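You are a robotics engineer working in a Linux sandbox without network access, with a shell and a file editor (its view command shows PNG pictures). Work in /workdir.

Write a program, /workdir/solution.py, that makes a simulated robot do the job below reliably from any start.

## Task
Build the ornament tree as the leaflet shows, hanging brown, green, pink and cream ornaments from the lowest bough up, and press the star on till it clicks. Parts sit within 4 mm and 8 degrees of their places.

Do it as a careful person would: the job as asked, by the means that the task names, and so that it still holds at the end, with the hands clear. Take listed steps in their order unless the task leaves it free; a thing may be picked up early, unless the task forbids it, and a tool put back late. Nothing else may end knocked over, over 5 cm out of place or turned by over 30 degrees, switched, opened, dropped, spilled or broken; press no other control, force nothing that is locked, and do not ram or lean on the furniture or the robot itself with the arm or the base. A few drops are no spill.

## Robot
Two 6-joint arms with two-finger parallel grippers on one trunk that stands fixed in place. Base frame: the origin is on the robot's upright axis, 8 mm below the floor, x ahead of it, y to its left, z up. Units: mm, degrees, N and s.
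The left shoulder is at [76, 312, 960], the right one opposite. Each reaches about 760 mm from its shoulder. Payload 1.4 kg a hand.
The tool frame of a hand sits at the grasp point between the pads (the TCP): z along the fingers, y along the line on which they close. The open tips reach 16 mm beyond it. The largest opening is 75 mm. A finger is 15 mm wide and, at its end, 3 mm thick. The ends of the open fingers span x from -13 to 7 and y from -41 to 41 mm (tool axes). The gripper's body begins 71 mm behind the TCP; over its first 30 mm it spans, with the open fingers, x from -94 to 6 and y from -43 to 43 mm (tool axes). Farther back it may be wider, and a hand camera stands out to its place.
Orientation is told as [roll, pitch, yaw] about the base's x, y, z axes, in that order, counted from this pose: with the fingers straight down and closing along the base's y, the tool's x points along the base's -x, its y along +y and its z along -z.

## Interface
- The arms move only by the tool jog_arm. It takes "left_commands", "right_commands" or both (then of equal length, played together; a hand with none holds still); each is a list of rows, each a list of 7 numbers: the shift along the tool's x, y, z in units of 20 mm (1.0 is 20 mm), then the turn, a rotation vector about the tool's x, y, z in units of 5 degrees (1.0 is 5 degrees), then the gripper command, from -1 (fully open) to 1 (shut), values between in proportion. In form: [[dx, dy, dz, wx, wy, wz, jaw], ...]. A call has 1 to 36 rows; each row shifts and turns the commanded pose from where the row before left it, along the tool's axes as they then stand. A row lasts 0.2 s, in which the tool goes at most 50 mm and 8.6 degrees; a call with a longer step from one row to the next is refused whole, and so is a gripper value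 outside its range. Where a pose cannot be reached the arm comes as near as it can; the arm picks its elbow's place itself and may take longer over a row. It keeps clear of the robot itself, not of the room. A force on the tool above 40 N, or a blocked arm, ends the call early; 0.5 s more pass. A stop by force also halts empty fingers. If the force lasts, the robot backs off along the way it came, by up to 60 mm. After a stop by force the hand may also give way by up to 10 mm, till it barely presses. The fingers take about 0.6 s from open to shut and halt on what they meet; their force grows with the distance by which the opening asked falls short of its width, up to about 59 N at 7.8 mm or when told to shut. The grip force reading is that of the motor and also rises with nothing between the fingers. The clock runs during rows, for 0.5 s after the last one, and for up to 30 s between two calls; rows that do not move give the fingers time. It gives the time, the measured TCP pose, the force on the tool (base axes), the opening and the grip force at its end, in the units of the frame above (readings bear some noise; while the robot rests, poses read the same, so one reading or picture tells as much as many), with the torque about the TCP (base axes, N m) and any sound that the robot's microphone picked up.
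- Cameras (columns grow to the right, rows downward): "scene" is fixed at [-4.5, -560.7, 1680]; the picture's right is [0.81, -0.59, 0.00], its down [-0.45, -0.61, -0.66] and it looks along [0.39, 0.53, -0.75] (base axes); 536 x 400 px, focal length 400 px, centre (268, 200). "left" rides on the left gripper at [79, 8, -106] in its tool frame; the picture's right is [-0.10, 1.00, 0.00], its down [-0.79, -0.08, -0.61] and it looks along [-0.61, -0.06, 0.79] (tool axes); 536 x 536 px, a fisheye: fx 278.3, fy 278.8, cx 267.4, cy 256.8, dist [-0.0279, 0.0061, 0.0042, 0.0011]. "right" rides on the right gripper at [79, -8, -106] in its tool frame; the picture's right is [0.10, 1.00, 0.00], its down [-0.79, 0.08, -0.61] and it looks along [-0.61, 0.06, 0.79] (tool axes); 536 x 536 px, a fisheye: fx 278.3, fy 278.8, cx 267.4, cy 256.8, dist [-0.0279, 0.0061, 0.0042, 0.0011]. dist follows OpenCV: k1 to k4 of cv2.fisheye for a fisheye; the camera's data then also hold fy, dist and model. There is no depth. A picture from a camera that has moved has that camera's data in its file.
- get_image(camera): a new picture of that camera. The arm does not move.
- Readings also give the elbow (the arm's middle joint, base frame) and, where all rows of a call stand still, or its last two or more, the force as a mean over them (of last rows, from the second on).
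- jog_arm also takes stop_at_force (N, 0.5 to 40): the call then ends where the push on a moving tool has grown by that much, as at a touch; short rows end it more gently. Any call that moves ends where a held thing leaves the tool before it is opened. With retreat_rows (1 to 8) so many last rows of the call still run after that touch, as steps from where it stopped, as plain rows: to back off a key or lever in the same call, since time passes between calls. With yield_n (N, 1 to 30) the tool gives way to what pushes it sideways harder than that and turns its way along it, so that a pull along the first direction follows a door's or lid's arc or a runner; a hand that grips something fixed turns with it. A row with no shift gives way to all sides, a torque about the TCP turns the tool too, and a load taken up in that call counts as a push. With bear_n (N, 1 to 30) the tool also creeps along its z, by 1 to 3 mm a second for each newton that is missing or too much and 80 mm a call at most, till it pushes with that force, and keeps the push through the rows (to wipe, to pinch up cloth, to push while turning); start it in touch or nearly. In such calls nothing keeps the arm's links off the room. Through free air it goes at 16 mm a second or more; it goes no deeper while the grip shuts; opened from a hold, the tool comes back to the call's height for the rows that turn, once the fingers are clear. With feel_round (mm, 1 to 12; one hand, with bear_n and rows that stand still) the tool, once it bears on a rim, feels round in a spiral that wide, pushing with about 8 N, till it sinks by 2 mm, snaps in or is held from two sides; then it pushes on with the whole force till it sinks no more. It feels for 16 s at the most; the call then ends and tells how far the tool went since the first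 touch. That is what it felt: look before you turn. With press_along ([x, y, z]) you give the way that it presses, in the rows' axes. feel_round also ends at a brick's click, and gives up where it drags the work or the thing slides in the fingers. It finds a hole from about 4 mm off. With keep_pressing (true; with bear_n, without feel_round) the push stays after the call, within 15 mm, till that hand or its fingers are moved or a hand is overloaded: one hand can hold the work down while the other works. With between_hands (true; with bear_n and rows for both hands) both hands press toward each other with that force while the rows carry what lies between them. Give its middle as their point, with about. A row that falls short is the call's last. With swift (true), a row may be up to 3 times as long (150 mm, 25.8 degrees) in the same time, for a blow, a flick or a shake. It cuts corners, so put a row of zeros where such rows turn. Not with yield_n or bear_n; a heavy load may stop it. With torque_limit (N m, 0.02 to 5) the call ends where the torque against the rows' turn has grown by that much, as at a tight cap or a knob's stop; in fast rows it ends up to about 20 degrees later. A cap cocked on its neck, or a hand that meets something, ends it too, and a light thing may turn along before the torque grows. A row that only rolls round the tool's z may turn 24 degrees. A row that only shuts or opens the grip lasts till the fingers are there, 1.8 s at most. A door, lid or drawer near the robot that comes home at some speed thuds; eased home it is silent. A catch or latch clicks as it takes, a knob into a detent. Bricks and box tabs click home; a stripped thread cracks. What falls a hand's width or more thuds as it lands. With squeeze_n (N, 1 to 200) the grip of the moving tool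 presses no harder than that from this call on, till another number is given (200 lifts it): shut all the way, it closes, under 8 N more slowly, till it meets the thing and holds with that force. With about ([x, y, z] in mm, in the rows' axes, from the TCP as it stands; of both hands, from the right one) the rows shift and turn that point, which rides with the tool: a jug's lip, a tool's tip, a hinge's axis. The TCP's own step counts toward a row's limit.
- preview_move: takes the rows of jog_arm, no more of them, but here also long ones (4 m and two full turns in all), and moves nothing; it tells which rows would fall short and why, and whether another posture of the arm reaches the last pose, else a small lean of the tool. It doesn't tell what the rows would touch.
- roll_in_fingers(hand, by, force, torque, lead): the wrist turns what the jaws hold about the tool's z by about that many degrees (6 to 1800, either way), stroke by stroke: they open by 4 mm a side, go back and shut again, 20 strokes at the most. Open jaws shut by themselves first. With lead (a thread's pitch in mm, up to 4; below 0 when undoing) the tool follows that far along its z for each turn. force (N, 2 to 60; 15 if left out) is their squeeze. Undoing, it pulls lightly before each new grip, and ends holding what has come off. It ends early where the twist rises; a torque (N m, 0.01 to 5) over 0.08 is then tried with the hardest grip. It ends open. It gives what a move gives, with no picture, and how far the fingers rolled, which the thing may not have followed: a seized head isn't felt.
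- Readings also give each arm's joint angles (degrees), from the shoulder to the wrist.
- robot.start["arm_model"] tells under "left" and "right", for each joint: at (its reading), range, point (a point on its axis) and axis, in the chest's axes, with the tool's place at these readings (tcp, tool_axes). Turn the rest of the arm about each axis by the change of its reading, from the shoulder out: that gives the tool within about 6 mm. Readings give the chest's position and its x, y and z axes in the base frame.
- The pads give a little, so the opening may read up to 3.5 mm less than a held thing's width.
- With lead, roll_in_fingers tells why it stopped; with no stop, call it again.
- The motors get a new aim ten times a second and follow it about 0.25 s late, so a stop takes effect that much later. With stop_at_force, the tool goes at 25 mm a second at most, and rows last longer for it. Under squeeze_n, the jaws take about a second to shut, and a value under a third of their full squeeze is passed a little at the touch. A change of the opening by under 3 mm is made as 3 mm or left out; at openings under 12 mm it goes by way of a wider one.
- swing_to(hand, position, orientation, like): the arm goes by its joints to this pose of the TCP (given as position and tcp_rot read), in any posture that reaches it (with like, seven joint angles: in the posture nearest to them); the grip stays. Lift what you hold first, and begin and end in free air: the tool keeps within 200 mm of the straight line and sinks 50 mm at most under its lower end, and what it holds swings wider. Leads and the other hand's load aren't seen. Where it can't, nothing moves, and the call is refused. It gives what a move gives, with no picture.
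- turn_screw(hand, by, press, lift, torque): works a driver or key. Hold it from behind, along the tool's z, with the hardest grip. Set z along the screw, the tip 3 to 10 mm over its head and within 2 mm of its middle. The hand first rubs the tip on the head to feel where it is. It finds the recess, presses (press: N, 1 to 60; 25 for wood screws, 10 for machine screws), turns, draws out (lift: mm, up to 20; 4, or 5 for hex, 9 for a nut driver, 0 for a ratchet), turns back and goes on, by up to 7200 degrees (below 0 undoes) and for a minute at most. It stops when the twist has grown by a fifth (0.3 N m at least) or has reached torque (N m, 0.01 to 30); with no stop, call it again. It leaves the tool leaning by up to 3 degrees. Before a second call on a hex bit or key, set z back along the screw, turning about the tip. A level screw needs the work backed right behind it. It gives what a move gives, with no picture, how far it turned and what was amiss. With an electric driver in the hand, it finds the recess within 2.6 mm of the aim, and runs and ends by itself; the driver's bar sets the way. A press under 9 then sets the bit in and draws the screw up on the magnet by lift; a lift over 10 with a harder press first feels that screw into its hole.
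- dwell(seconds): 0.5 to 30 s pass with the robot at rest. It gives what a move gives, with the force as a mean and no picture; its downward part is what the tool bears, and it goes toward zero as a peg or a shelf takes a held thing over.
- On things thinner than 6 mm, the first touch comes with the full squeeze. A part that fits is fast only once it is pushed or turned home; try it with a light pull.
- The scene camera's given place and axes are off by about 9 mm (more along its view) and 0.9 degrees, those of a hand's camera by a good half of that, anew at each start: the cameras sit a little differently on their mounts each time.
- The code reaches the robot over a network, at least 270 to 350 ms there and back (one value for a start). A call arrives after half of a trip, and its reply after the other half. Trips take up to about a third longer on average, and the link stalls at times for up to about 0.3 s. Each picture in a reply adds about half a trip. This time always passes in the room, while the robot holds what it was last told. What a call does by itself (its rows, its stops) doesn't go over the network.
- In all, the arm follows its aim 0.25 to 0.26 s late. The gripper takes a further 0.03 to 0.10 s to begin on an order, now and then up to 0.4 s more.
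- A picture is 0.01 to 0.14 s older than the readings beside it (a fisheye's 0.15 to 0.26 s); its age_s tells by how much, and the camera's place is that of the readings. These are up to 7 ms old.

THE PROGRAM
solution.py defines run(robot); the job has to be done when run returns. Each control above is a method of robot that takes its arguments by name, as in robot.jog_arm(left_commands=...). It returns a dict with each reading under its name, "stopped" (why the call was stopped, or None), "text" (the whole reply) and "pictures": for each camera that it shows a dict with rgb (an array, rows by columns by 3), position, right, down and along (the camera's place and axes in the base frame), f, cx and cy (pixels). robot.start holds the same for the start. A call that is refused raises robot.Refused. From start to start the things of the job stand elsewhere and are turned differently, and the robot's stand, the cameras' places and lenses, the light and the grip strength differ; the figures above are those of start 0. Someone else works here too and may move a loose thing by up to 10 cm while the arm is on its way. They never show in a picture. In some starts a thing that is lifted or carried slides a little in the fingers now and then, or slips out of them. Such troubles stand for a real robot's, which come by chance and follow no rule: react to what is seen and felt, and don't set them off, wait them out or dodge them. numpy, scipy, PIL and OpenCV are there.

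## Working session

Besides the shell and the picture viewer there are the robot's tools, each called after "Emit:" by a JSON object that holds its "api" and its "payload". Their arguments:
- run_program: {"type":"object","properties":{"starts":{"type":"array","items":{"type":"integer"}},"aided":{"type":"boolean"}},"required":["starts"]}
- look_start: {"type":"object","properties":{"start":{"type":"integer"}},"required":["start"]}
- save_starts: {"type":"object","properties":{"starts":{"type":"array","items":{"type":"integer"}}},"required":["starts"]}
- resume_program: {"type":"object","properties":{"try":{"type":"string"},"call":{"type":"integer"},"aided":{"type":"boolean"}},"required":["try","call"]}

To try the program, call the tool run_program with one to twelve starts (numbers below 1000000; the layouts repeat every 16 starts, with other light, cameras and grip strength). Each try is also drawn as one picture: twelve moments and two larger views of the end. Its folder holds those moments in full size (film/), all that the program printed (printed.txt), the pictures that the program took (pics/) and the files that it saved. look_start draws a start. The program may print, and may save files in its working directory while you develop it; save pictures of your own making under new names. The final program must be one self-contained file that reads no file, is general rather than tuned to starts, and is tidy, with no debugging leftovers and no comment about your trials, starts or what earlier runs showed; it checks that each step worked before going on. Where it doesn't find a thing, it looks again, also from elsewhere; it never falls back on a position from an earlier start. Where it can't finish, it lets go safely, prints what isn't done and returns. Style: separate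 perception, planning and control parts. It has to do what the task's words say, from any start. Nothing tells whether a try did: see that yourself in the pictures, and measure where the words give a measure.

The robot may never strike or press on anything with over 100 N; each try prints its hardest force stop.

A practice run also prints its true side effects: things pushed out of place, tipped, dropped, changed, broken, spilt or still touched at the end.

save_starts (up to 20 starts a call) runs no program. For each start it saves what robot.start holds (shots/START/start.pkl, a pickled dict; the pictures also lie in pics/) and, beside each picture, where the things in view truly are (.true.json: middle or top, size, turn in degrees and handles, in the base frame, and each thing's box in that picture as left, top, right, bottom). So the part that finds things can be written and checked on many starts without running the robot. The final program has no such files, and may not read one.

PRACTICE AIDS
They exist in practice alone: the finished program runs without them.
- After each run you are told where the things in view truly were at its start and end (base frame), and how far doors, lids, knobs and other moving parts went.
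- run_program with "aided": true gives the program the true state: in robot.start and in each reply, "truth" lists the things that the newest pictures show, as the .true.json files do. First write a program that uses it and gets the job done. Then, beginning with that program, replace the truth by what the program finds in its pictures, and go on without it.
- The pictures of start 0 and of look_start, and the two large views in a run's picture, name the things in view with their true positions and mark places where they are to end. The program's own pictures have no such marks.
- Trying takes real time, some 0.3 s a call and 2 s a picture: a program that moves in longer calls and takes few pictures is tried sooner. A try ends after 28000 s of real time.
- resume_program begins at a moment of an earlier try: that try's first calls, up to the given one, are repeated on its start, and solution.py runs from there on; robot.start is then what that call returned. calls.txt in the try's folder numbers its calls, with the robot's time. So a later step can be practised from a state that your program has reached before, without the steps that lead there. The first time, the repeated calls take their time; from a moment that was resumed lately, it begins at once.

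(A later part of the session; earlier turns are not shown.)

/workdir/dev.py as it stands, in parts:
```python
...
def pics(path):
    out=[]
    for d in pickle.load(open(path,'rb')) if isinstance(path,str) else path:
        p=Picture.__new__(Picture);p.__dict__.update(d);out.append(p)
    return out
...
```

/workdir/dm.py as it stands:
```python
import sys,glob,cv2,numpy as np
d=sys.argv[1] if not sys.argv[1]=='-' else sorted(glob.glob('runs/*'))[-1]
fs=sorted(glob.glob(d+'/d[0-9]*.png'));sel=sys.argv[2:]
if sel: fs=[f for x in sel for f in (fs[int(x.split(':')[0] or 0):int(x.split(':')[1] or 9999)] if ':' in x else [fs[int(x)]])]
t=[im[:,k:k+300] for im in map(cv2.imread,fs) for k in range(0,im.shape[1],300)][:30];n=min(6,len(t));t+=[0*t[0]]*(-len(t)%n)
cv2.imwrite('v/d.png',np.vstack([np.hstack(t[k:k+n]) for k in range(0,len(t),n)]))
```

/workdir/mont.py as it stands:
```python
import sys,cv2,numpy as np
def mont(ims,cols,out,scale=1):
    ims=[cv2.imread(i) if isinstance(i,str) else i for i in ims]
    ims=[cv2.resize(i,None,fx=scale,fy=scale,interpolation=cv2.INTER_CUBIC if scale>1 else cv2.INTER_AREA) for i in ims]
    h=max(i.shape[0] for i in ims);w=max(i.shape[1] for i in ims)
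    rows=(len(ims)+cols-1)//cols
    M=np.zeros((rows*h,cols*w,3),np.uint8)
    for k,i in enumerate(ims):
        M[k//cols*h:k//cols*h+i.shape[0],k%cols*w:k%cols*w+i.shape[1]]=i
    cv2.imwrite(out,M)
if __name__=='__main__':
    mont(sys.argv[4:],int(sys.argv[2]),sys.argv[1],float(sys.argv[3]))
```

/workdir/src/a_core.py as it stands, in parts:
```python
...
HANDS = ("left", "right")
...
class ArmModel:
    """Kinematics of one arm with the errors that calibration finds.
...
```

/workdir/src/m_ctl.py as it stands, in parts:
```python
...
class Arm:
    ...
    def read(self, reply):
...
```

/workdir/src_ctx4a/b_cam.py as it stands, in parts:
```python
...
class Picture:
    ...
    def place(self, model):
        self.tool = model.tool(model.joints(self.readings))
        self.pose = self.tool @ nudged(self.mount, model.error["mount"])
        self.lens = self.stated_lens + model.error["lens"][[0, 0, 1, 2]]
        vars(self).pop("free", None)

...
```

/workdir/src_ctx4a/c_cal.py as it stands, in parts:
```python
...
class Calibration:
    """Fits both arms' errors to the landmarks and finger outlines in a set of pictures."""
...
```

View /workdir/v/d.png

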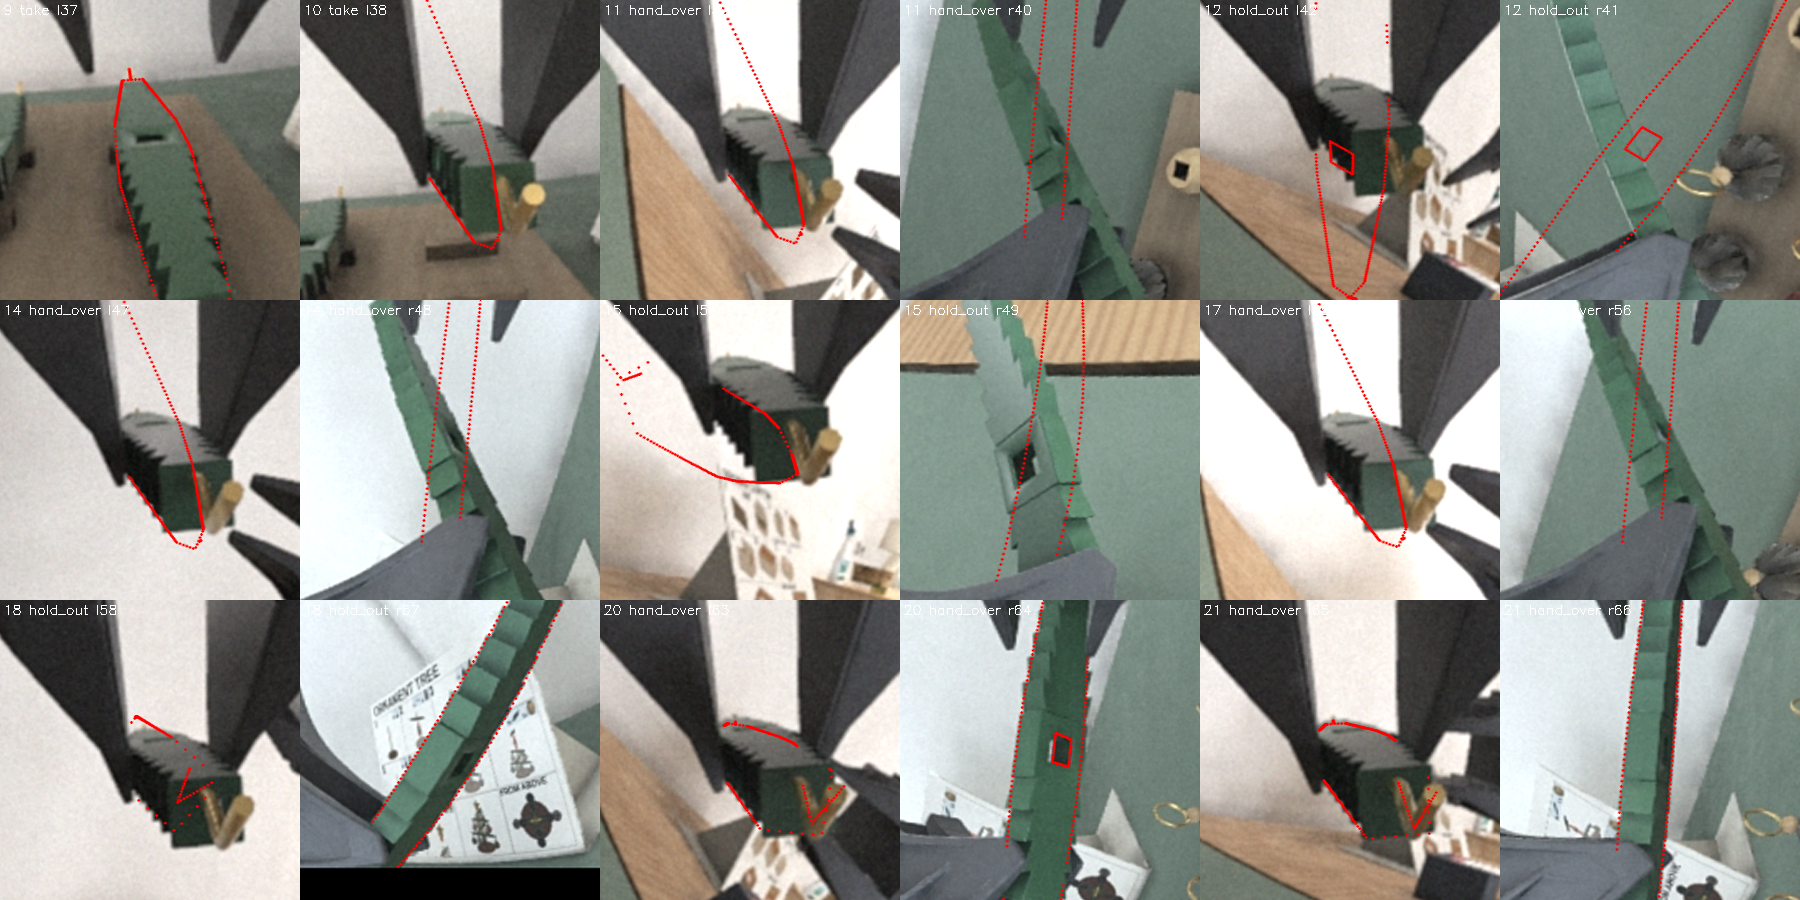

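```bash
cd /workdir && python3 dm.py runs/015_start14 11 48 49 80 81 82 83 85 86 91 && cp v/d.png v/d1.png; python3 dm.py runs/015_start6 1 2 12 13 14; python3 -c "
import cv2,numpy as np
a,b=cv2.imread('v/d1.png'),cv2.imread('v/d.png');cv2.imwrite('v/d.png',np.vstack([a,b]))"; grep -A3 "^shot \(11\|48\|49\|80\|81\|82\|83\|85\|86\|91\|92\) " runs/015_start14/log.txt | grep "inhand\|shot"
```

```text
shot 11 hand_over 0.48 fir0.51 wire0.49 hole0.23
   inhand [ 0.2 -0.2  0.1  2.7  1.8 -0.3]
shot 48 take 0.14 fir0.18 wire0.00
   inhand [0. 0. 0. 0. 0. 0.]
shot 49 hand_over 0.68 fir0.73 wire0.86 hole0.02
   inhand [ 0.6  0.1  2.  -0.8  0.3 -0.7]
shot 80 take 0.71 fir0.70 wire0.92 hole0.41
   inhand [ 1.2  0.3 -5.3  0.2  4.3  0.5]
shot 81 hand_over 0.57 fir0.64 wire0.59 hole0.21
   inhand [-3.8 -0.5  4.7 -2.2 -4.2 -0.4]
shot 82 hand_over 0.23 fir0.19 wire0.31 hole0.22
   inhand [0. 0. 0. 0. 0. 0.]
shot 83 hold_out 0.41 fir0.40 wire0.46 hole0.36
   inhand [0. 0. 0. 0. 0. 0.]
shot 85 hand_over 0.18 fir0.22 wire0.08 hole0.23
   inhand [0. 0. 0. 0. 0. 0.]
shot 86 hold_out 0.49 fir0.45 wire0.80 hole0.29
   inhand [ -2.3  -0.3  -9.8   0.4 -33.2   1. ]
shot 91 hand_over 0.43 fir0.54 wire0.25 hole0.24
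   inhand [-0.1  1.4  0.1 -3.1 -0.3 -3.4]
shot 92 aim_at 0.82 fir0.78 wire0.87 hole0.89 | 0.81 wood0.88 walnut0.63 fir0.78 wire0.74
   inhand [  4.5   0.1 -10.9  -0.3  -1.5   0.6]
```

View /workdir/v/d.png

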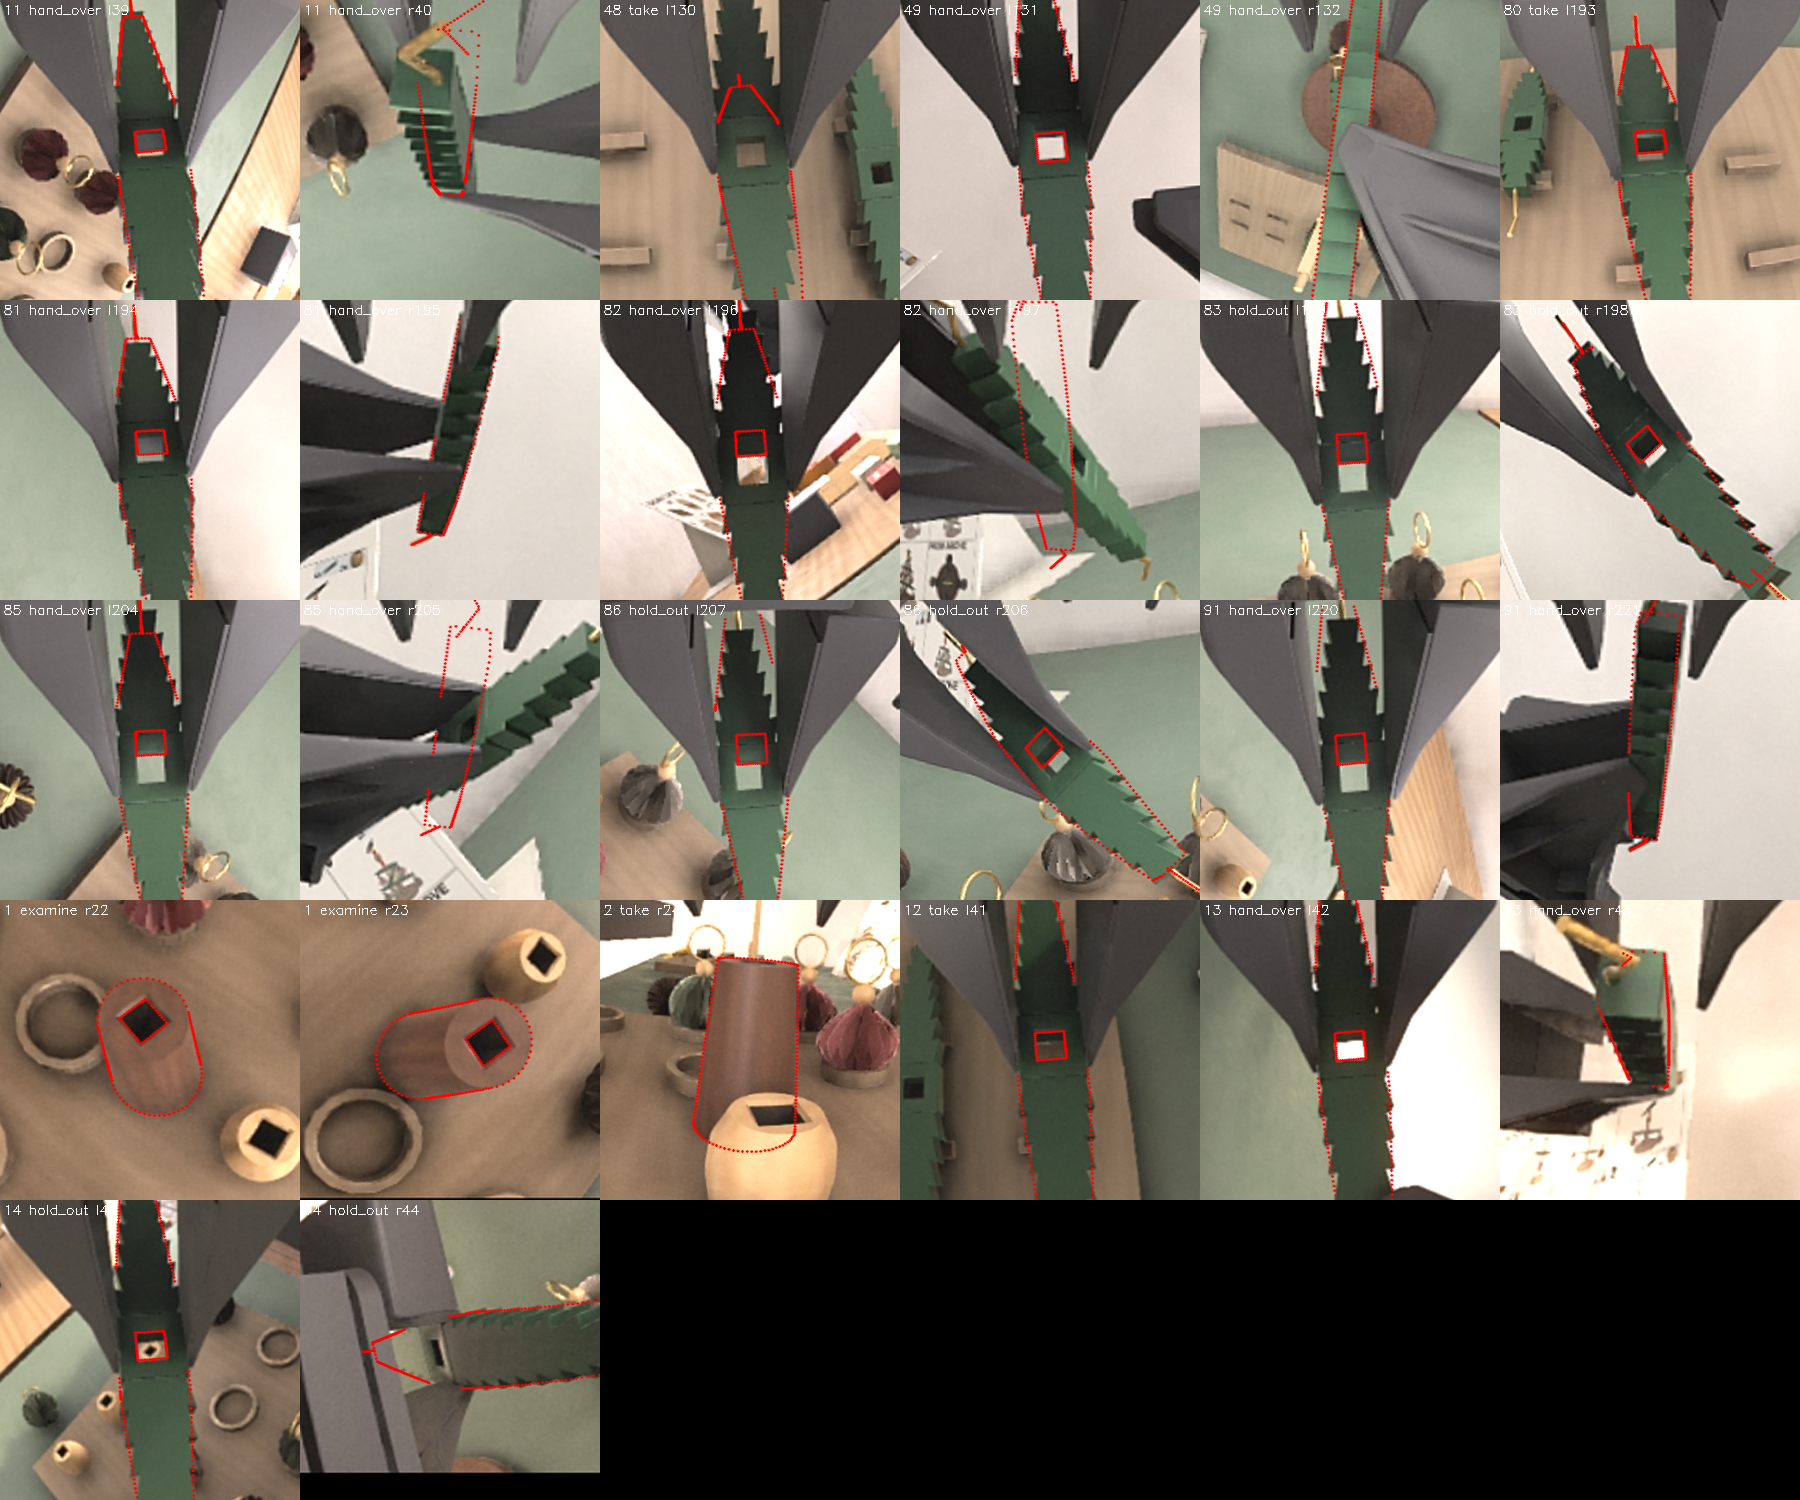

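```bash
cd /workdir && f=runs/015_start14/log.txt; show(){ awk "/^shot $1 /,/^shot $2 /" $f | grep -v "rivals" | sed 's/lead \[[^]]*\] //;s/  */ /g' | awk '/^ [0-9]/{if($0~/squeeze/)printf "<grip %s %s> ",$2,$NF; next}{printf "%s | ",$0}END{print ""}' | cut -c1-2600; }; show 23 34; echo; show 60 68; echo; show 70 75; echo; show 131 140; python3 dm.py runs/015_start14 26 27 28 63 73 134 135 136 142 143 144 145
```

```text
shot 23 examine 0.66 brown0.67 wood0.87 wire0.55 | PICK 1 -1.4 0 [ 2. -1. 6.] [-0.31 -0.95 -0.01] [-0.35 0.12 -0.93] | shot 24 take 0.85 brown0.80 wood0.77 wire0.88 | <grip l 37.0> shot 25 take 0.74 brown0.57 wood0.45 wire0.90 |  inhand [-0.4 -0.1 2.1 -4.7 4.6 -8.2] | PASS -2.9 [ 1. 2. -2.] [-0.81 0.59 -0.01] [-0.46 -0.62 0.63] | shot 26 hand_over 0.77 brown0.75 wood0.20 wire0.93 |  inhand [ 0.1 -0.2 -0.2 -0.3 -0.2 -1.2] | <grip r 41.2> PASS -2.1 [ 1. -0. 6.] [-0.51 -0.86 0.08] [-0.24 0.06 -0.97] | shot 27 hand_over 0.63 brown0.66 wood0.57 wire0.59 |  inhand [ 2.6 -1.3 -2.6 -9.2 0.9 -11.7] | PASS -1.9 [-0. 0. 4.] [-0.21 -0.98 0.01] [ 0.03 -0.02 -1. ] | shot 28 hand_over 0.39 brown0.44 wood0.23 wire0.38 |  inhand [ 0. 0. 0. 0. 0. -0.] | Trying again: the brown ball has shifted in the fingers. | shot 29 hold_out 0.80 brown0.73 wood0.60 wire0.89 |  inhand [-0.2 0.1 0.2 0.1 0.9 -0.8] | shot 30 square_up 0.84 wood0.91 fir0.77 wire0.87 walnut0.78 | ===== brown ball 614.4 131 08:47:05 | PASS -1.8 [ 0. -0. 4.] [-0.47 -0.88 0.02] [-0.06 0.01 -1. ] | shot 31 hand_over 0.69 brown0.61 wood0.66 wire0.74 |  inhand [-0. 0.2 0.1 -0.1 -0.5 -0.2] | <grip l 42.8> ROUTE left 0.0 | shot 32 aim_at 0.57 brown0.61 wood0.31 wire0.62 | 0.65 walnut0.66 wood0.00 | 0.51 fir0.43 wire0.77 |  inhand [ 4.3 -1. 4.3 -7.6 0.5 16.4] | HOVER [ 5.6 -3.8 9.2 -1.1 7.1 15.2] | ROUTE left 0.0 |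 shot 33 aim_at 0.64 brown0.66 wood0.45 wire0.66 | 0.88 walnut0.87 wood0.91 | 0.60 fir0.57 wire0.74 |  inhand [ 1.1 -0.1 -1.6 0.3 -1.1 -1.4] | HOVER [-1.5 -1.9 2.8 -1.5 2.3 -1.9] | shot 34 aim_at 0.67 brown0.69 wood0.34 wire0.78 | 0.83 walnut0.81 wood0.91 | 0.62 fir0.57 wire0.77 | 

shot 60 examine 0.58 green0.18 wood0.75 wire0.96 | PICK -1 -2.9 0 [ 4. -1. -1.] [ 0.26 0.96 -0.07] [-0.91 0.26 0.31] | shot 61 take 0.57 green0.17 wood0.65 wire0.95 | <grip r 37.2> shot 62 take 0.66 green0.34 wood0.40 wire0.91 |  inhand [-0.2 -1.5 -2.4 13.1 -2.6 7.3] | PASS -2.5 [0. 2. 6.] [-0.87 0.48 -0.14] [-0.02 -0.32 -0.95] | shot 63 hand_over 0.39 green0.32 wood0.24 wire0.49 |  inhand [ 0. 0. 0. -0. 0. 0.] | Trying again: the green ball has shifted in the fingers. | shot 64 hold_out 0.55 green0.32 wood0.53 wire0.72 |  inhand [ -3.6 0.3 11.3 -17.1 3.6 -6. ] | shot 65 square_up 0.74 wood0.87 walnut0.66 fir0.71 wire0.70 | ===== green ball 1191.2 218 08:56:34 | PASS -3.1 [1. 5. 2.] [-0.53 0.35 -0.77] [-0.13 -0.94 -0.33] | shot 66 hand_over 0.54 green0.42 wood0.53 wire0.63 |  inhand [ 1.3 -0.7 -4.5 7.5 -1.6 3.4] | <grip l 41.5> ROUTE left 0.0 | shot 67 aim_at 0.69 green0.50 wood0.68 wire0.84 | 0.82 walnut0.85 fir0.66 wood0.88 | 0.50 fir0.41 wire0.74 |  inhand [-3.2 -0.6 4. -5.6 2.3 2.5] | HOVER [ 3.9 1.2 10. -1.5 -5.1 1.5] | shot 68 aim_at 0.68 green0.48 wood0.70 wire0.86 | 0.83 walnut0.83 fir0.73 wood0.88 | 0.53 fir0.46 wire0.74 | 

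shot 70 examine 0.90 wood0.86 hole0.94 | PICK 1 -1.5 0 [ 1. -4. 4.] [-0.96 -0.29 0. ] [-0.22 0.73 -0.64] | shot 71 take 0.72 wood0.74 | <grip l 29.3> shot 72 take 0.48 wood0.49 |  inhand [-5.6 -0.8 7.7 -1.2 16.2 0.7] | ROUTE left 0.0 | shot 73 aim_at 0.68 wood0.69 | 0.71 wood0.90 fir0.48 wire0.80 walnut0.77 |  inhand [ 4.2 0.9 -9.2 0.1 -20.3 -1.2] | HOVER [ 7.8 -8.4 -2.4 15.7 12.3 -1.3] | ROUTE left 0.0 | shot 74 aim_at 0.65 wood0.58 hole0.84 | 0.75 wood0.86 walnut0.74 fir0.65 wire0.78 |  inhand [ 0.4 -0.1 -0.5 -0.8 0.3 -1.3] | HOVER [-1. -0.7 2.3 0.1 -0.8 -1.7] | shot 75 aim_at 0.67 wood0.62 hole0.81 | 0.76 wood0.88 walnut0.74 fir0.68 wire0.79 | 

shot 131 examine 0.63 cream0.59 wood0.80 wire0.59 | PICK 1 -4.0 0 [-5. -2. 4.] [-0.36 0.93 0. ] [ 0.77 0.3 -0.57] | shot 132 take 0.83 cream0.78 wood0.59 wire0.91 | <grip l 40.3> shot 133 take 0.73 cream0.72 wood0.10 wire0.89 |  inhand [-1. -0.3 0.7 2.6 -1.6 3.5] | PASS -3.3 [-0. 0. -2.] [-0.98 -0.22 0. ] [ 0.05 -0.21 0.98] | shot 134 hand_over 0.69 cream0.71 wood0.59 wire0.67 |  inhand [-0.2 0.2 0.2 -2.5 0.9 -1. ] | <grip r 40.4> PASS -2.0 [-1. -0. 4.] [-0.02 1. 0.01] [ 0.29 0.02 -0.96] | shot 135 hand_over 0.84 cream0.76 wood0.70 wire0.94 |  inhand [ 0.4 0.5 -1.1 2. 0.4 5.9] | <grip l 43.0> ROUTE left 0.0 | shot 136 aim_at 0.65 cream0.60 wood0.46 wire0.70 | 0.76 wood0.83 walnut0.70 fir0.72 wire0.76 | 0.76 fir0.76 wire0.74 |  inhand [ -4.2 0.3 1.3 -8.8 2.2 -22.6] | HOVER [ -3.1 -1.4 5.9 -0.2 -5.1 -26.4] | PASS -3.0 [-1. -2. -2.] [ 0.94 -0.33 -0. ] [0.26 0.72 0.64] | shot 137 hand_over 0.77 cream0.81 wood0.25 wire0.86 |  inhand [-2.1 -0.6 1.9 0.7 1.1 1.2] | <grip r 40.8> PASS -1.8 [-0. 0. 2.] [ 0.36 0.93 -0.02] [ 0.14 -0.08 -0.99] | shot 138 hand_over 0.69 cream0.74 wood0.65 wire0.65 |  inhand [ 0.9 -0.3 -1.3 -3.2 -1. -6.5] |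 <grip l 42.4> ROUTE left 0.0 | shot 139 aim_at 0.72 cream0.74 wood0.61 wire0.72 | 0.67 wood0.70 walnut0.76 fir0.57 wire0.75 | 0.47 fir0.40 wire0.65 |  inhand [-0.6 -0.3 1.5 -1.5 1. 3.3] | HOVER [ 0.9 -0.4 6.5 -1.4 -3. 1.4] | shot 140 aim_at 0.72 cream0.72 wood0.64 wire0.73 | 0.69 wood0.72 walnut0.82 fir0.56 wire0.84 | 0.46 fir0.38 wire0.71 | 
```

View /workdir/v/d.png

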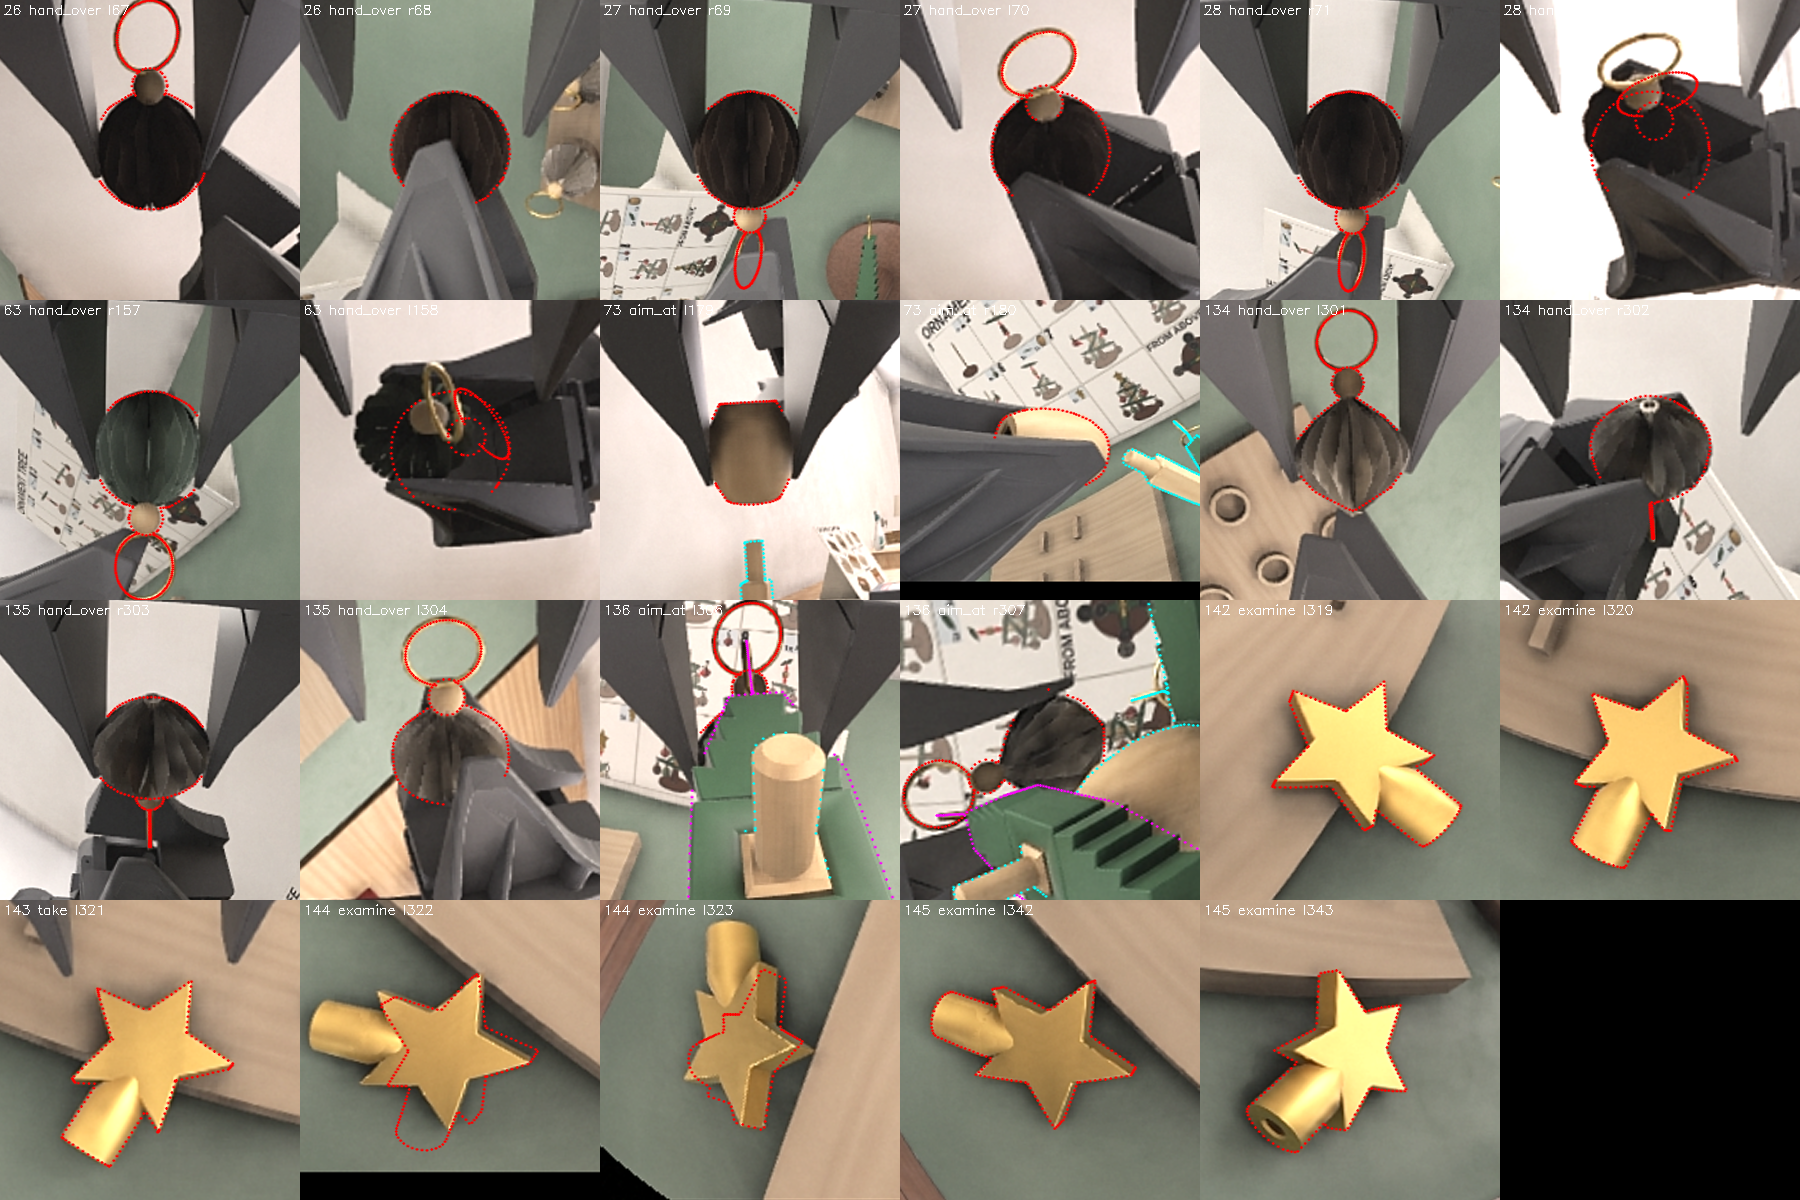

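```bash
cd /workdir && sed -n '/^JOINT\|^class ArmModel/,$p' src/a_core.py | head -130; cat src/c_cal.py
```

```text
class ArmModel:
    """Kinematics of one arm with the errors that calibration finds.

    "Readings" are the motors' angles; "joints" are the links' true angles.
    """

    LOW = np.array([-148.0, -88, 2, -88, 2, -118])
    HIGH = np.array([173.0, 118, 175, 88, 178, 118])
    TOOL = frame([166.3, 0, -44], [[0, 0, 1], [0, 1, 0], [-1, 0, 0]])
    DEGREES_PER_NM = np.array([0.14, 0.14, 0.14, 2.9, 3.4, 3.4])
    # Name: (usual value, spread) of each group of errors.
    ERRORS = {
        "offset": ([0] * 6, [1.5, 1, 1, 2, 1.5, 2.5]),
        "sag": ([0.04, 0.04, 0.25, 0.25], [0.02, 0.02, 0.08, 0.08]),
        "play": ([0.11, 0.11], [0.04, 0.04]),
        "base": ([0] * 3, [7, 7, 7]),
        "lean": ([0] * 2, [0.1, 0.1]),
        "length": ([0] * 3, [0.7, 0.7, 0.4]),
        "mount": ([0] * 6, [4, 4, 4, 0.6, 0.6, 0.6]),
        "lens": ([0] * 3, [1.2, 1.2, 1.2]),
    }
    USUAL = np.concatenate([usual for usual, _ in ERRORS.values()])
    SPREAD = np.concatenate([spread for _, spread in ERRORS.values()])

    def __init__(self, hand, errors=USUAL):
        self.side = 1 if hand == "left" else -1
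        self.set_errors(errors)

    def set_errors(self, errors):
        self.errors = np.array(errors, float)
        ends = np.cumsum([len(usual) for usual, _ in self.ERRORS.values()])
        self.error = dict(zip(self.ERRORS, np.split(self.errors, ends[:-1])))
        self.base = frame([60, 300 * self.side, 960] + self.error["base"], rotation([*self.error["lean"], 0]))
        self.upper, self.fore, self.wrist = [264, 245, 74.1] + self.error["length"]

    def links(self, joints):
        """Poses of shoulder, upper arm, forearm, the two wrist links and the tool."""
        q = np.moveaxis(np.asarray(joints, float), -1, 0)
        shoulder = self.base @ turn(EZ, -self.side * q[0])
        upper = shoulder @ frame([20, 0, 0]) @ turn(EY, q[1])
        fore = upper @ frame([0, 0, self.upper]) @ turn(EY, q[2] - 90)
        wrist = fore @ frame([self.fore, 0, 60]) @ turn(EY, q[3])
        swivel = wrist @ frame([self.wrist, 0, 0]) @ turn(EZ, self.side * (q[4] - 90))
        return shoulder, upper, fore, wrist, swivel, swivel @ turn(EX, -self.side * q[5]) @ self.TOOL

    def tool(self, joints):
        return self.links(joints)[-1]

    def solve(self, tool):
        """Joints for tool poses; NaN where they are too far."""
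        swivel = inverse(self.base) @ tool @ inverse(self.TOOL)
        heading = bearing(swivel[..., :3, 3])
        m = turn(EZ, -heading) @ swivel
        pitch = np.arctan2(-m[..., 2, 0], m[..., 0, 0])
        yaw = np.arcsin(np.clip(m[..., 1, 0], -1, 1))
        roll = np.arctan2(-m[..., 1, 2], m[..., 1, 1])
        out = m[..., 0, 3] - 20 - self.wrist * np.cos(pitch)
        up = m[..., 2, 3] + self.wrist * np.sin(pitch)
        a, b = self.upper, np.hypot(self.fore, 60)
        cosine = (out ** 2 + up ** 2 - a * a - b * b) / (2 * a * b)
        bend = np.arccos(np.where(abs(cosine) <= 1, cosine, np.nan))
        lift = np.arctan2(out, up) - np.arctan2(b * np.sin(bend), a + b * np.cos(bend))
        lift, elbow, pitch, yaw, roll = np.degrees([lift, bend + np.arctan2(60, self.fore), pitch, yaw, roll])
        return np.stack([-self.side * heading, lift, elbow, pitch - lift - elbow + 90,
                         90 + self.side * yaw, -self.side * roll], -1)

    def slack(self, joints):
        """Degrees left to the nearest joint limit or to a nearly straight elbow."""
        readings = joints - self.error["offset"]
        left = np.minimum(readings - self.LOW, self.HIGH - readings).min(-1)
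        return np.nan_to_num(np.minimum(left, (joints[..., 2] - 22) / 3), nan=-99)

    def deflection(self, joints):
        """Joints less readings: offsets, and sag and play under the links' weights."""
        links = self.links(joints)
        weights = [(14.4, [0, 0, 132]), (9.8, [122, 0, 30]), (4.6, [37, 0, 0]), (3.9, [20, 0, 0]), (7.4, [-44, 0, -95])]
        torque = np.zeros(np.shape(joints))
        for k, axis in enumerate([EY, EY, EY, self.side * EZ], 1):
            lever = sum(weight * (apply(link, centre) - links[k][..., :3, 3])
                        for link, (weight, centre) in zip(links[k:], weights[k - 1:]))
            torque[..., k] = dot(np.cross(lever, -EZ), links[k][..., :3, :3] @ axis) / 1000
        return (self.error["offset"] + torque * [0, *self.error["sag"], 0]
                + np.tanh(torque / 0.05) * [0, 0, 0, *self.error["play"], 0])

    def give(self, joints):
        """How far the command has to lead each soft joint for the tool to press down with one newton."""
        sink = self.tool(joints)[..., None, 2, 3] - self.tool(joints[..., None, :] + np.degrees(1e-3) * np.eye(6))[..., 2, 3]
        return sink * self.DEGREES_PER_NM

    def joints(self, readings):
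        return readings + self.deflection(readings)

    def readings(self, joints):
        return joints - self.deflection(joints - self.deflection(joints))


@dataclass
class Block:
    """An obstacle: a box, or a cylinder about z, grown by a radius."""

    pose: np.ndarray
    half: tuple = (0, 0, 0)
    radius: float = 0.0
    cylinder: bool = False

    def distance(self, points):
        local = abs((points - self.pose[:3, 3]) @ self.pose[:3, :3])
        if self.cylinder:
            beyond = np.stack([norm(local[..., :2]) - self.half[0], local[..., 2] - self.half[2]], -1)
        else:
            beyond = local - self.half
        return norm(np.maximum(beyond, 0)) + np.minimum(beyond.max(-1), 0) - self.radius

    def carried(self, pose):
        return Block(pose @ self.pose, self.half, self.radius, self.cylinder)


class Cluster:
    """An obstacle made of spheres (x, y, z, radius)."""

    def __init__(self, spheres):
        self.centres, self.radii = spheres[:, :3], spheres[:, 3]
        self.half, self.radius = np.ptp(self.centres, axis=0) / 2, self.radii.max()
        self.pose = frame(self.centres.min(0) + self.half)

    def distance(self, points):
        return (cdist(points, self.centres) - self.radii).min(-1)


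def box(low, high):
def keypoints(picture):
    grey = cv2.cvtColor(picture.rgb, cv2.COLOR_RGB2GRAY)
    mask = cv2.erode(picture.free, np.ones((35, 35), np.uint8))
    found, descriptors = cv2.SIFT_create(900, contrastThreshold=0.02).detectAndCompute(grey, mask)
    small = [k for k, point in enumerate(found) if point.size < 14]
    if not small:
        return np.zeros((0, 2)), np.zeros((0, 128))
    descriptors = descriptors[small]
    return np.array([found[k].pt for k in small]) - 0.25, np.sqrt(descriptors / descriptors.sum(1, keepdims=True))


def match_keypoints(first, second, rays_first, rays_second):
    """Index pairs of mutually best descriptors that fit one rigid motion."""
    if min(len(first), len(second)) < 14:
        return np.zeros((0, 2), int)
    distance = np.sqrt(np.maximum(2 - 2 * first @ second.T, 0))
    best, nearest = distance.argmin(1), np.partition(distance, 1, axis=1)
    clear = (nearest[:, 0] < 0.78 * nearest[:, 1]) & (distance.argmin(0)[best] == np.arange(len(best)))
    pairs = np.column_stack([np.flatnonzero(clear), best[clear]])
    if len(pairs) < 14:
        return pairs[:0]
    a, b = rays_first[pairs[:, 0]], rays_second[pairs[:, 1]]
    _, fits = cv2.findEssentialMat(a[:, :2] / a[:, 2:], b[:, :2] / b[:, 2:], np.eye(3), cv2.RANSAC, 0.999, 0.004)
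    return pairs[fits.ravel() > 0] if fits is not None and np.count_nonzero(fits) >= 12 else pairs[:0]


def sum_by(index, values):
    total = np.zeros((index.max() + 1,) + values.shape[1:])
    np.add.at(total, index, values)
    return total


def landmarks(pictures):
    """Points seen in several pictures: their places, and picture, point and pixel of each sighting."""
    pixels, descriptors = zip(*map(keypoints, pictures))
    rays = [picture.rays(uv) for picture, uv in zip(pictures, pixels)]
    local = [ray @ picture.pose[:3, :3] for picture, ray in zip(pictures, rays)]
    first = np.cumsum([0] + [len(uv) for uv in pixels])
    pairs = np.concatenate([match_keypoints(descriptors[i], descriptors[j], local[i], local[j]) + first[[i, j]]
                            for i, j in itertools.combinations(range(len(pictures)), 2)])
    _, point = connected_components(sparse.coo_matrix((np.ones(len(pairs)), pairs.T), (first[-1],) * 2), False)
    view = np.repeat(np.arange(len(pictures)), np.diff(first))
    rays, eyes = np.concatenate(rays), np.array([picture.eye for picture in pictures])[view]
    weight = np.ones(len(view))
    for _ in range(6):
        across = (np.eye(3) - rays[:, :, None] * rays[:, None]) * weight[:, None, None]
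        normal = sum_by(point, across) + 1e-9 * np.eye(3)
        places = np.linalg.solve(normal, sum_by(point, across @ eyes[..., None]))[..., 0]
        miss = angle(places[point] - eyes, rays)
        weight = 1 / (1 + (miss / 2) ** 2)
    firm = np.linalg.eigvalsh(normal)[:, 0] > 0.002 * sum_by(point, weight)
    keep = (miss < 8) & (firm & (sum_by(point, 1.0 * (miss < 4)) >= 3))[point]
    kept, point = np.unique(point[keep], return_inverse=True)
    return places[kept], view[keep], point, np.concatenate(pixels)[keep]


def model_slopes(picture, errors):
    """How a picture's pose (6), lens (3) and mount (6) change with each error of its arm."""
    states = []
    for changed in np.vstack([errors, errors + 0.01 * np.eye(len(errors))]):
        model = ArmModel(picture.hand, changed)
        pose = model.tool(model.joints(picture.readings)) @ nudged(picture.mount, model.error["mount"])
        states.append((pose, np.r_[model.error["lens"], model.error["mount"]]))
    poses, rest = map(np.array, zip(*states))
    return np.column_stack([twist_between(poses[0], poses[1:]), rest[1:] - rest[0]]).T / 0.01


def pixel_slopes(picture, points):
    """Pixels of points, and their slopes by the point's place and by the camera's pose and lens."""
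    pixels = picture.project(points)
    by_place = np.stack([picture.project(points + 0.01 * axis) - pixels for axis in np.eye(3)], -1) / 0.01
    by_turn = by_place @ skew(np.radians(points - picture.eye))
    by_lens = np.stack([(pixels - picture.lens[2:]) / picture.lens[:2], 0 * pixels + [1, 0], 0 * pixels + [0, 1]], -1)
    return pixels, by_place, np.concatenate([-by_place, by_turn, by_lens], -1)


def finger_misses(pictures, reach):
    """How far the open fingertips' edges are drawn off the seen ones, and the slopes by mount and lens."""
    grey = cv2.GaussianBlur(np.float32(np.mean([picture.rgb.mean(2) for picture in pictures], 0)), (0, 0), 0.7)
    picture, offsets = pictures[0], np.arange(-reach, reach, 0.1)
    rows, misses = [], []
    for sign in (1, -1):
        edge = apply(picture.tool, (FINGERTIP + picture.opening / 2 * EY) * [1, sign, 1])
        points, tangents = along_line(edge, 3)
        pixels, _, slopes = pixel_slopes(picture, points)
        outward = unit(picture.project(points + 0.1 * tangents) - pixels)[:, ::-1] * [sign, -sign]
        inside, outside = (sample(grey, pixels[:, None] + outward[:, None] * (offsets[:, None] + d)) for d in (-0.7, 0.7))
        miss = -offsets[(outside - inside).argmax(1)]
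        weight = 1.2 / np.sqrt(1 + (6 * miss / reach) ** 2)
        slopes = (outward[:, None] @ slopes)[:, 0] * weight[:, None]
        axes = picture.tool[:3, :3]
        rows.append(np.column_stack([slopes[:, :3] @ axes, slopes[:, 3:6] @ axes, slopes[:, 6:]]))
        misses.append(miss * weight)
    return np.concatenate(rows), np.concatenate(misses)


def block_rows(values, columns, width):
    shape = (values.shape[0] * values.shape[1], width * values.shape[2])
    return sparse.bsr_matrix((values, columns, np.arange(len(values) + 1)), shape).tocsr()


class Calibration:
    """Fits both arms' errors to the landmarks and finger outlines in a set of pictures."""

    SIZE = len(ArmModel.USUAL)

    def __init__(self, pictures, models):
        self.pictures, self.models = pictures, models
        self.places, self.view, self.point, self.seen = landmarks(pictures)
        if len(self.places) < 30:
            raise Setback("too few landmarks to calibrate by")
        count, size = len(pictures), self.SIZE
        # Besides its arm's errors, each picture has a small shift and turn and some play in the first joint.
        spread = np.r_[ArmModel.SPREAD, ArmModel.SPREAD, np.tile([0.4] * 3 + [0.04] * 3 + [0.11], count)]
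        self.state = np.r_[models["left"].errors, models["right"].errors, np.zeros(7 * count)]
        self.stiffness = np.diag(spread ** -2.0)
        self.pull = self.stiffness @ np.r_[ArmModel.USUAL, ArmModel.USUAL, np.zeros(7 * count)]
        self.chain = np.zeros((count, 9, len(spread)))
        for k, picture in enumerate(pictures):
            slopes, first = model_slopes(picture, models[picture.hand].errors), HANDS.index(picture.hand) * size
            self.chain[k, :, first:first + size] = slopes[:9]
            self.chain[k, :6, 2 * size + 7 * k:2 * size + 7 * k + 7] = np.column_stack([np.eye(6), slopes[:6, 0]])
        for tolerance in (12, 8, 6, 4, 3, 2, 1.5, 1, 1, 0.7, 0.7):
            self.improve(tolerance)
        if np.median(self.miss) > 1:
            raise Setback("the pictures do not agree with one another")

    def level(self, tilt, pictures):
        """Takes out the tilt with which an upright thing showed in some of the pictures."""
        rows = self.chain[[picture in pictures for picture in self.pictures], 3:5].mean(0) / 0.02
        self.stiffness += rows.T @ rows
        self.pull += rows.T @ (rows @ self.state - 1.2 * tilt[:2] / 0.02)
        for tolerance in (0.7, 1, 0.7, 0.7):
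            self.improve(tolerance)

    def improve(self, tolerance):
        parts = [pixel_slopes(picture, self.places[self.point[self.view == k]]) for k, picture in enumerate(self.pictures)]
        pixels, by_place, by_camera = map(np.concatenate, zip(*parts))
        self.miss = norm(pixels - self.seen)
        weight = (2 / np.sqrt(1 + (self.miss / tolerance) ** 2))[:, None, None]
        by_place, residual, count = by_place * weight, ((pixels - self.seen) * weight[:, 0]).ravel(), len(self.places)
        cameras = block_rows(by_camera * weight, self.view, len(self.pictures))
        points = block_rows(by_place, self.point, count)
        spread = np.linalg.inv(sum_by(self.point, np.swapaxes(by_place, 1, 2) @ by_place) + 1e-4 * np.eye(3))
        freedom, coupling = block_rows(spread, np.arange(count), count), cameras.T @ points
        flat = self.chain.reshape(-1, len(self.state))
        normal = flat.T @ ((cameras.T @ cameras - coupling @ freedom @ coupling.T) @ flat) + self.stiffness
        slope = flat.T @ (cameras.T @ residual - coupling @ (freedom @ (points.T @ residual)))
        for k, hand in enumerate(HANDS, 1):
            rows, misses = finger_misses([p for p in self.pictures if p.hand == hand], 3 + 2 * tolerance)
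            own = slice(k * self.SIZE - 9, k * self.SIZE)
            normal[own, own] += rows.T @ rows
            slope[own] += rows.T @ misses
        step = -np.linalg.solve(normal, slope + self.stiffness @ self.state - self.pull)
        self.places = self.places - (freedom @ (points.T @ residual + coupling.T @ (flat @ step))).reshape(-1, 3)
        self.state += step
        self.cloud = self.places[(sum_by(self.point, 1.0 * (self.miss < 1)) >= 3) & (np.trace(spread, 0, 1, 2) < 50)]
        for k, hand in enumerate(HANDS):
            self.models[hand].set_errors(self.state[k * self.SIZE:(k + 1) * self.SIZE])
        for picture, chain in zip(self.pictures, self.chain):
            picture.place(self.models[picture.hand])
            picture.move_to(nudged(picture.pose, chain[:6, 2 * self.SIZE:] @ self.state[2 * self.SIZE:]))
```

```bash
cd /workdir && sed -n '/^class Picture/,$p' src/b_cam.py | head -90; cat > t5.py <<'EOF'
exec(open('dev.py').read())
run=sys.argv[1];n=len(glob.glob(run+'/p[0-9]*.pkl'))
def P(k): return pics(f'{run}/p{k}.pkl')[0]
S=[P(k) for k in range(18)];rest=[];E={}
for k in range(18,n):
    p=P(k);E[p.hand]=p.errors
    if all(q.hand!=p.hand or abs(q.readings-p.readings).max()>22 for q in S+rest): rest.append(p)
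print(len(rest))
M={h:ArmModel(h,E[h]) for h in HANDS};M0={h:ArmModel(h,E[h]) for h in HANDS}
A=S+rest
for p in A: p.place(M[p.hand])
_fm=finger_misses
finger_misses=lambda ps,r:_fm([p for p in ps if p.n<18],r)
t=time.time();C=Calibration(A,M);print(time.time()-t,len(C.places),np.median(C.miss))
for h in HANDS:
    for k in ArmModel.ERRORS: print(h,k,M0[h].error[k],M[h].error[k])
pickle.dump(({h:M[h].errors for h in HANDS},[(p.n,p.pose,int(((C.view==k)&(C.miss<1)).sum()),int((C.view==k).sum())) for k,p in enumerate(A)],C.places,C.view,C.point,C.seen),open(run+'/big.pkl','wb'))
EOF
timeout 550 python3 t5.py runs/015_start14
```

```text
class Picture:
    """A hand camera's picture, placed by the calibrated model of its arm."""

    def __init__(self, hand, data, mount, opening, model):
        self.hand, self.mount, self.opening = hand, mount, opening
        self.rgb = np.ascontiguousarray(data["rgb"], np.uint8)
        self.stated_lens = np.array([data["f"], data["fy"], data["cx"], data["cy"]])
        self.distortion = np.r_[np.asarray(data["dist"])[::-1], 1]
        self.readings = ArmModel(hand).solve(stated_camera(data) @ inverse(mount))
        self.place(model)

    def place(self, model):
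        self.tool = model.tool(model.joints(self.readings))
        self.pose = self.tool @ nudged(self.mount, model.error["mount"])
        self.lens = self.stated_lens + model.error["lens"][[0, 0, 1, 2]]
        vars(self).pop("free", None)

    def move_to(self, pose):
        self.tool, self.pose = pose @ inverse(self.pose) @ self.tool, pose

    def twin(self):
        """A copy that shares the image data and may be moved by itself."""
        twin = copy.copy(self)
        twin.free, twin.colours, twin.likeness = self.free, self.colours, self.likeness
        return twin

    @property
    def eye(self):
        return self.pose[:3, 3]

    def project(self, points):
        local = (points - self.eye) @ self.pose[:3, :3]
        off_axis = norm(local[..., :2]) + 1e-9
        theta = np.arctan2(off_axis, local[..., 2])
        scale = theta * np.polyval(self.distortion, theta ** 2) / off_axis
        return local[..., :2] * scale[..., None] * self.lens[:2] + self.lens[2:]

    def rays(self, pixels):
        flat = (np.asarray(pixels, float) - self.lens[2:]) / self.lens[:2]
        theta = radius = norm(flat)[..., None] + 1e-9
        for _ in range(6):
            theta = radius / np.polyval(self.distortion, theta ** 2)
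        return np.concatenate([flat / radius * np.sin(theta), np.cos(theta)], -1) @ self.pose[:3, :3].T

    @cached_property
    def free(self):
        """Mask of the pixels that show the room rather than the hand or the lens's rim."""
        mask = np.zeros(self.rgb.shape[:2], np.uint8)
        cv2.circle(mask, np.int32(self.lens[2:]), 288, 1, -1)
        for corners in hand_pieces(self.hand, self.opening):
            edges = [np.linspace(a, b, 5) for a, b in itertools.combinations(corners, 2)]
            pixels = self.project(apply(self.tool, np.concatenate(edges)))
            cv2.fillConvexPoly(mask, cv2.convexHull(np.int32(np.round(pixels))), 0)
        return mask

    @cached_property
    def colours(self):
        """The picture with the grey wrist made neutral and the table's green at one brightness."""
        wrist = self.rgb[400:520, 220:300].mean((0, 1)) + 8
        neutral = np.float32((self.rgb + 8.0) * wrist.mean() / wrist)
        tone = tones(cv2.blur(neutral, (7, 7)))
        table = (self.free > 0) & (norm(tone[..., 1:] - [-0.09, 0.12]) < 0.025)
        level = np.exp(np.percentile(tone[table, 0], 60)) if table.sum() > 1500 else 1.5 * wrist.mean()
        return cv2.GaussianBlur(np.float32(neutral / level), (0, 0), 0.7)

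    @cached_property
    def likeness(self):
        """For each material, how well each pixel's colour fits it, from 0 to 255."""
        tone = tones(self.colours)
        misfits = {name: np.min([(tone - np.float32(mean)) ** 2 @ np.float32(spread) ** -2 for mean in means], 0)
                   for name, (spread, *means) in MATERIALS.items()}
        least = np.min([misfit for name, misfit in misfits.items() if name != "hole"], 0)
        maps = {name: np.uint8(255 * np.exp(-np.maximum(misfit - least, 0) / 4 - (misfit / 14) ** 2))
                for name, misfit in misfits.items()}
        ridge = cv2.morphologyEx(self.colours @ YELLOW, cv2.MORPH_TOPHAT, np.ones((7, 7), np.uint8))
        maps["wire"] = np.uint8(255 * cv2.GaussianBlur(cv2.dilate(np.clip(ridge / 0.12 - 0.5, 0, 1), None), (0, 0), 1))
        return maps


159
188.87340831756592 1064 0.5664917797772366
left offset [-0.91  0.26  0.09  1.06 -0.16 -0.97] [-0.18  0.22  0.24  1.17 -0.03 -0.98]
left sag [0.03 0.04 0.26 0.21] [0.06 0.01 0.21 0.39]
left play [0.11 0.1 ] [0.17 0.1 ]
left base [ 1.8  -1.5  -0.27] [ 2.16 -0.31  0.3 ]
left lean [ 0.01 -0.72] [-0.11 -0.24]
left length [ 0.31 -0.07 -0.  ] [-0.07  0.89  0.16]
left mount [ 2.26  2.27 -1.79 -0.03 -0.64 -0.52] [ 2.23  1.59 -1.61  0.32 -0.42 -0.58]
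left lens [-0.9   2.37  0.88] [ 0.01 -0.15  0.14]
right offset [ 0.46 -0.15 -0.1  -0.29  1.52 -1.53] [ 0.42  0.15  0.18 -0.44  1.55 -1.18]
right sag [0.04 0.04 0.24 0.23] [0.04 0.02 0.27 0.36]
right play [0.11 0.11] [0.11 0.11]
right base [-1.7   1.31 -2.07] [-3.19  2.56  0.98]
right lean [ 0.18 -0.37] [0.14 0.2 ]
right length [ 0.41 -0.09 -0.  ] [0.71 0.13 0.22]
right mount [-2.85 -0.27  2.52  0.13 -0.62 -0.09] [-2.99 -0.57  1.96 -0.06 -0.26 -0.48]
right lens [-0.65 -1.71  0.63] [ 0.06 -0.35 -0.22]
```

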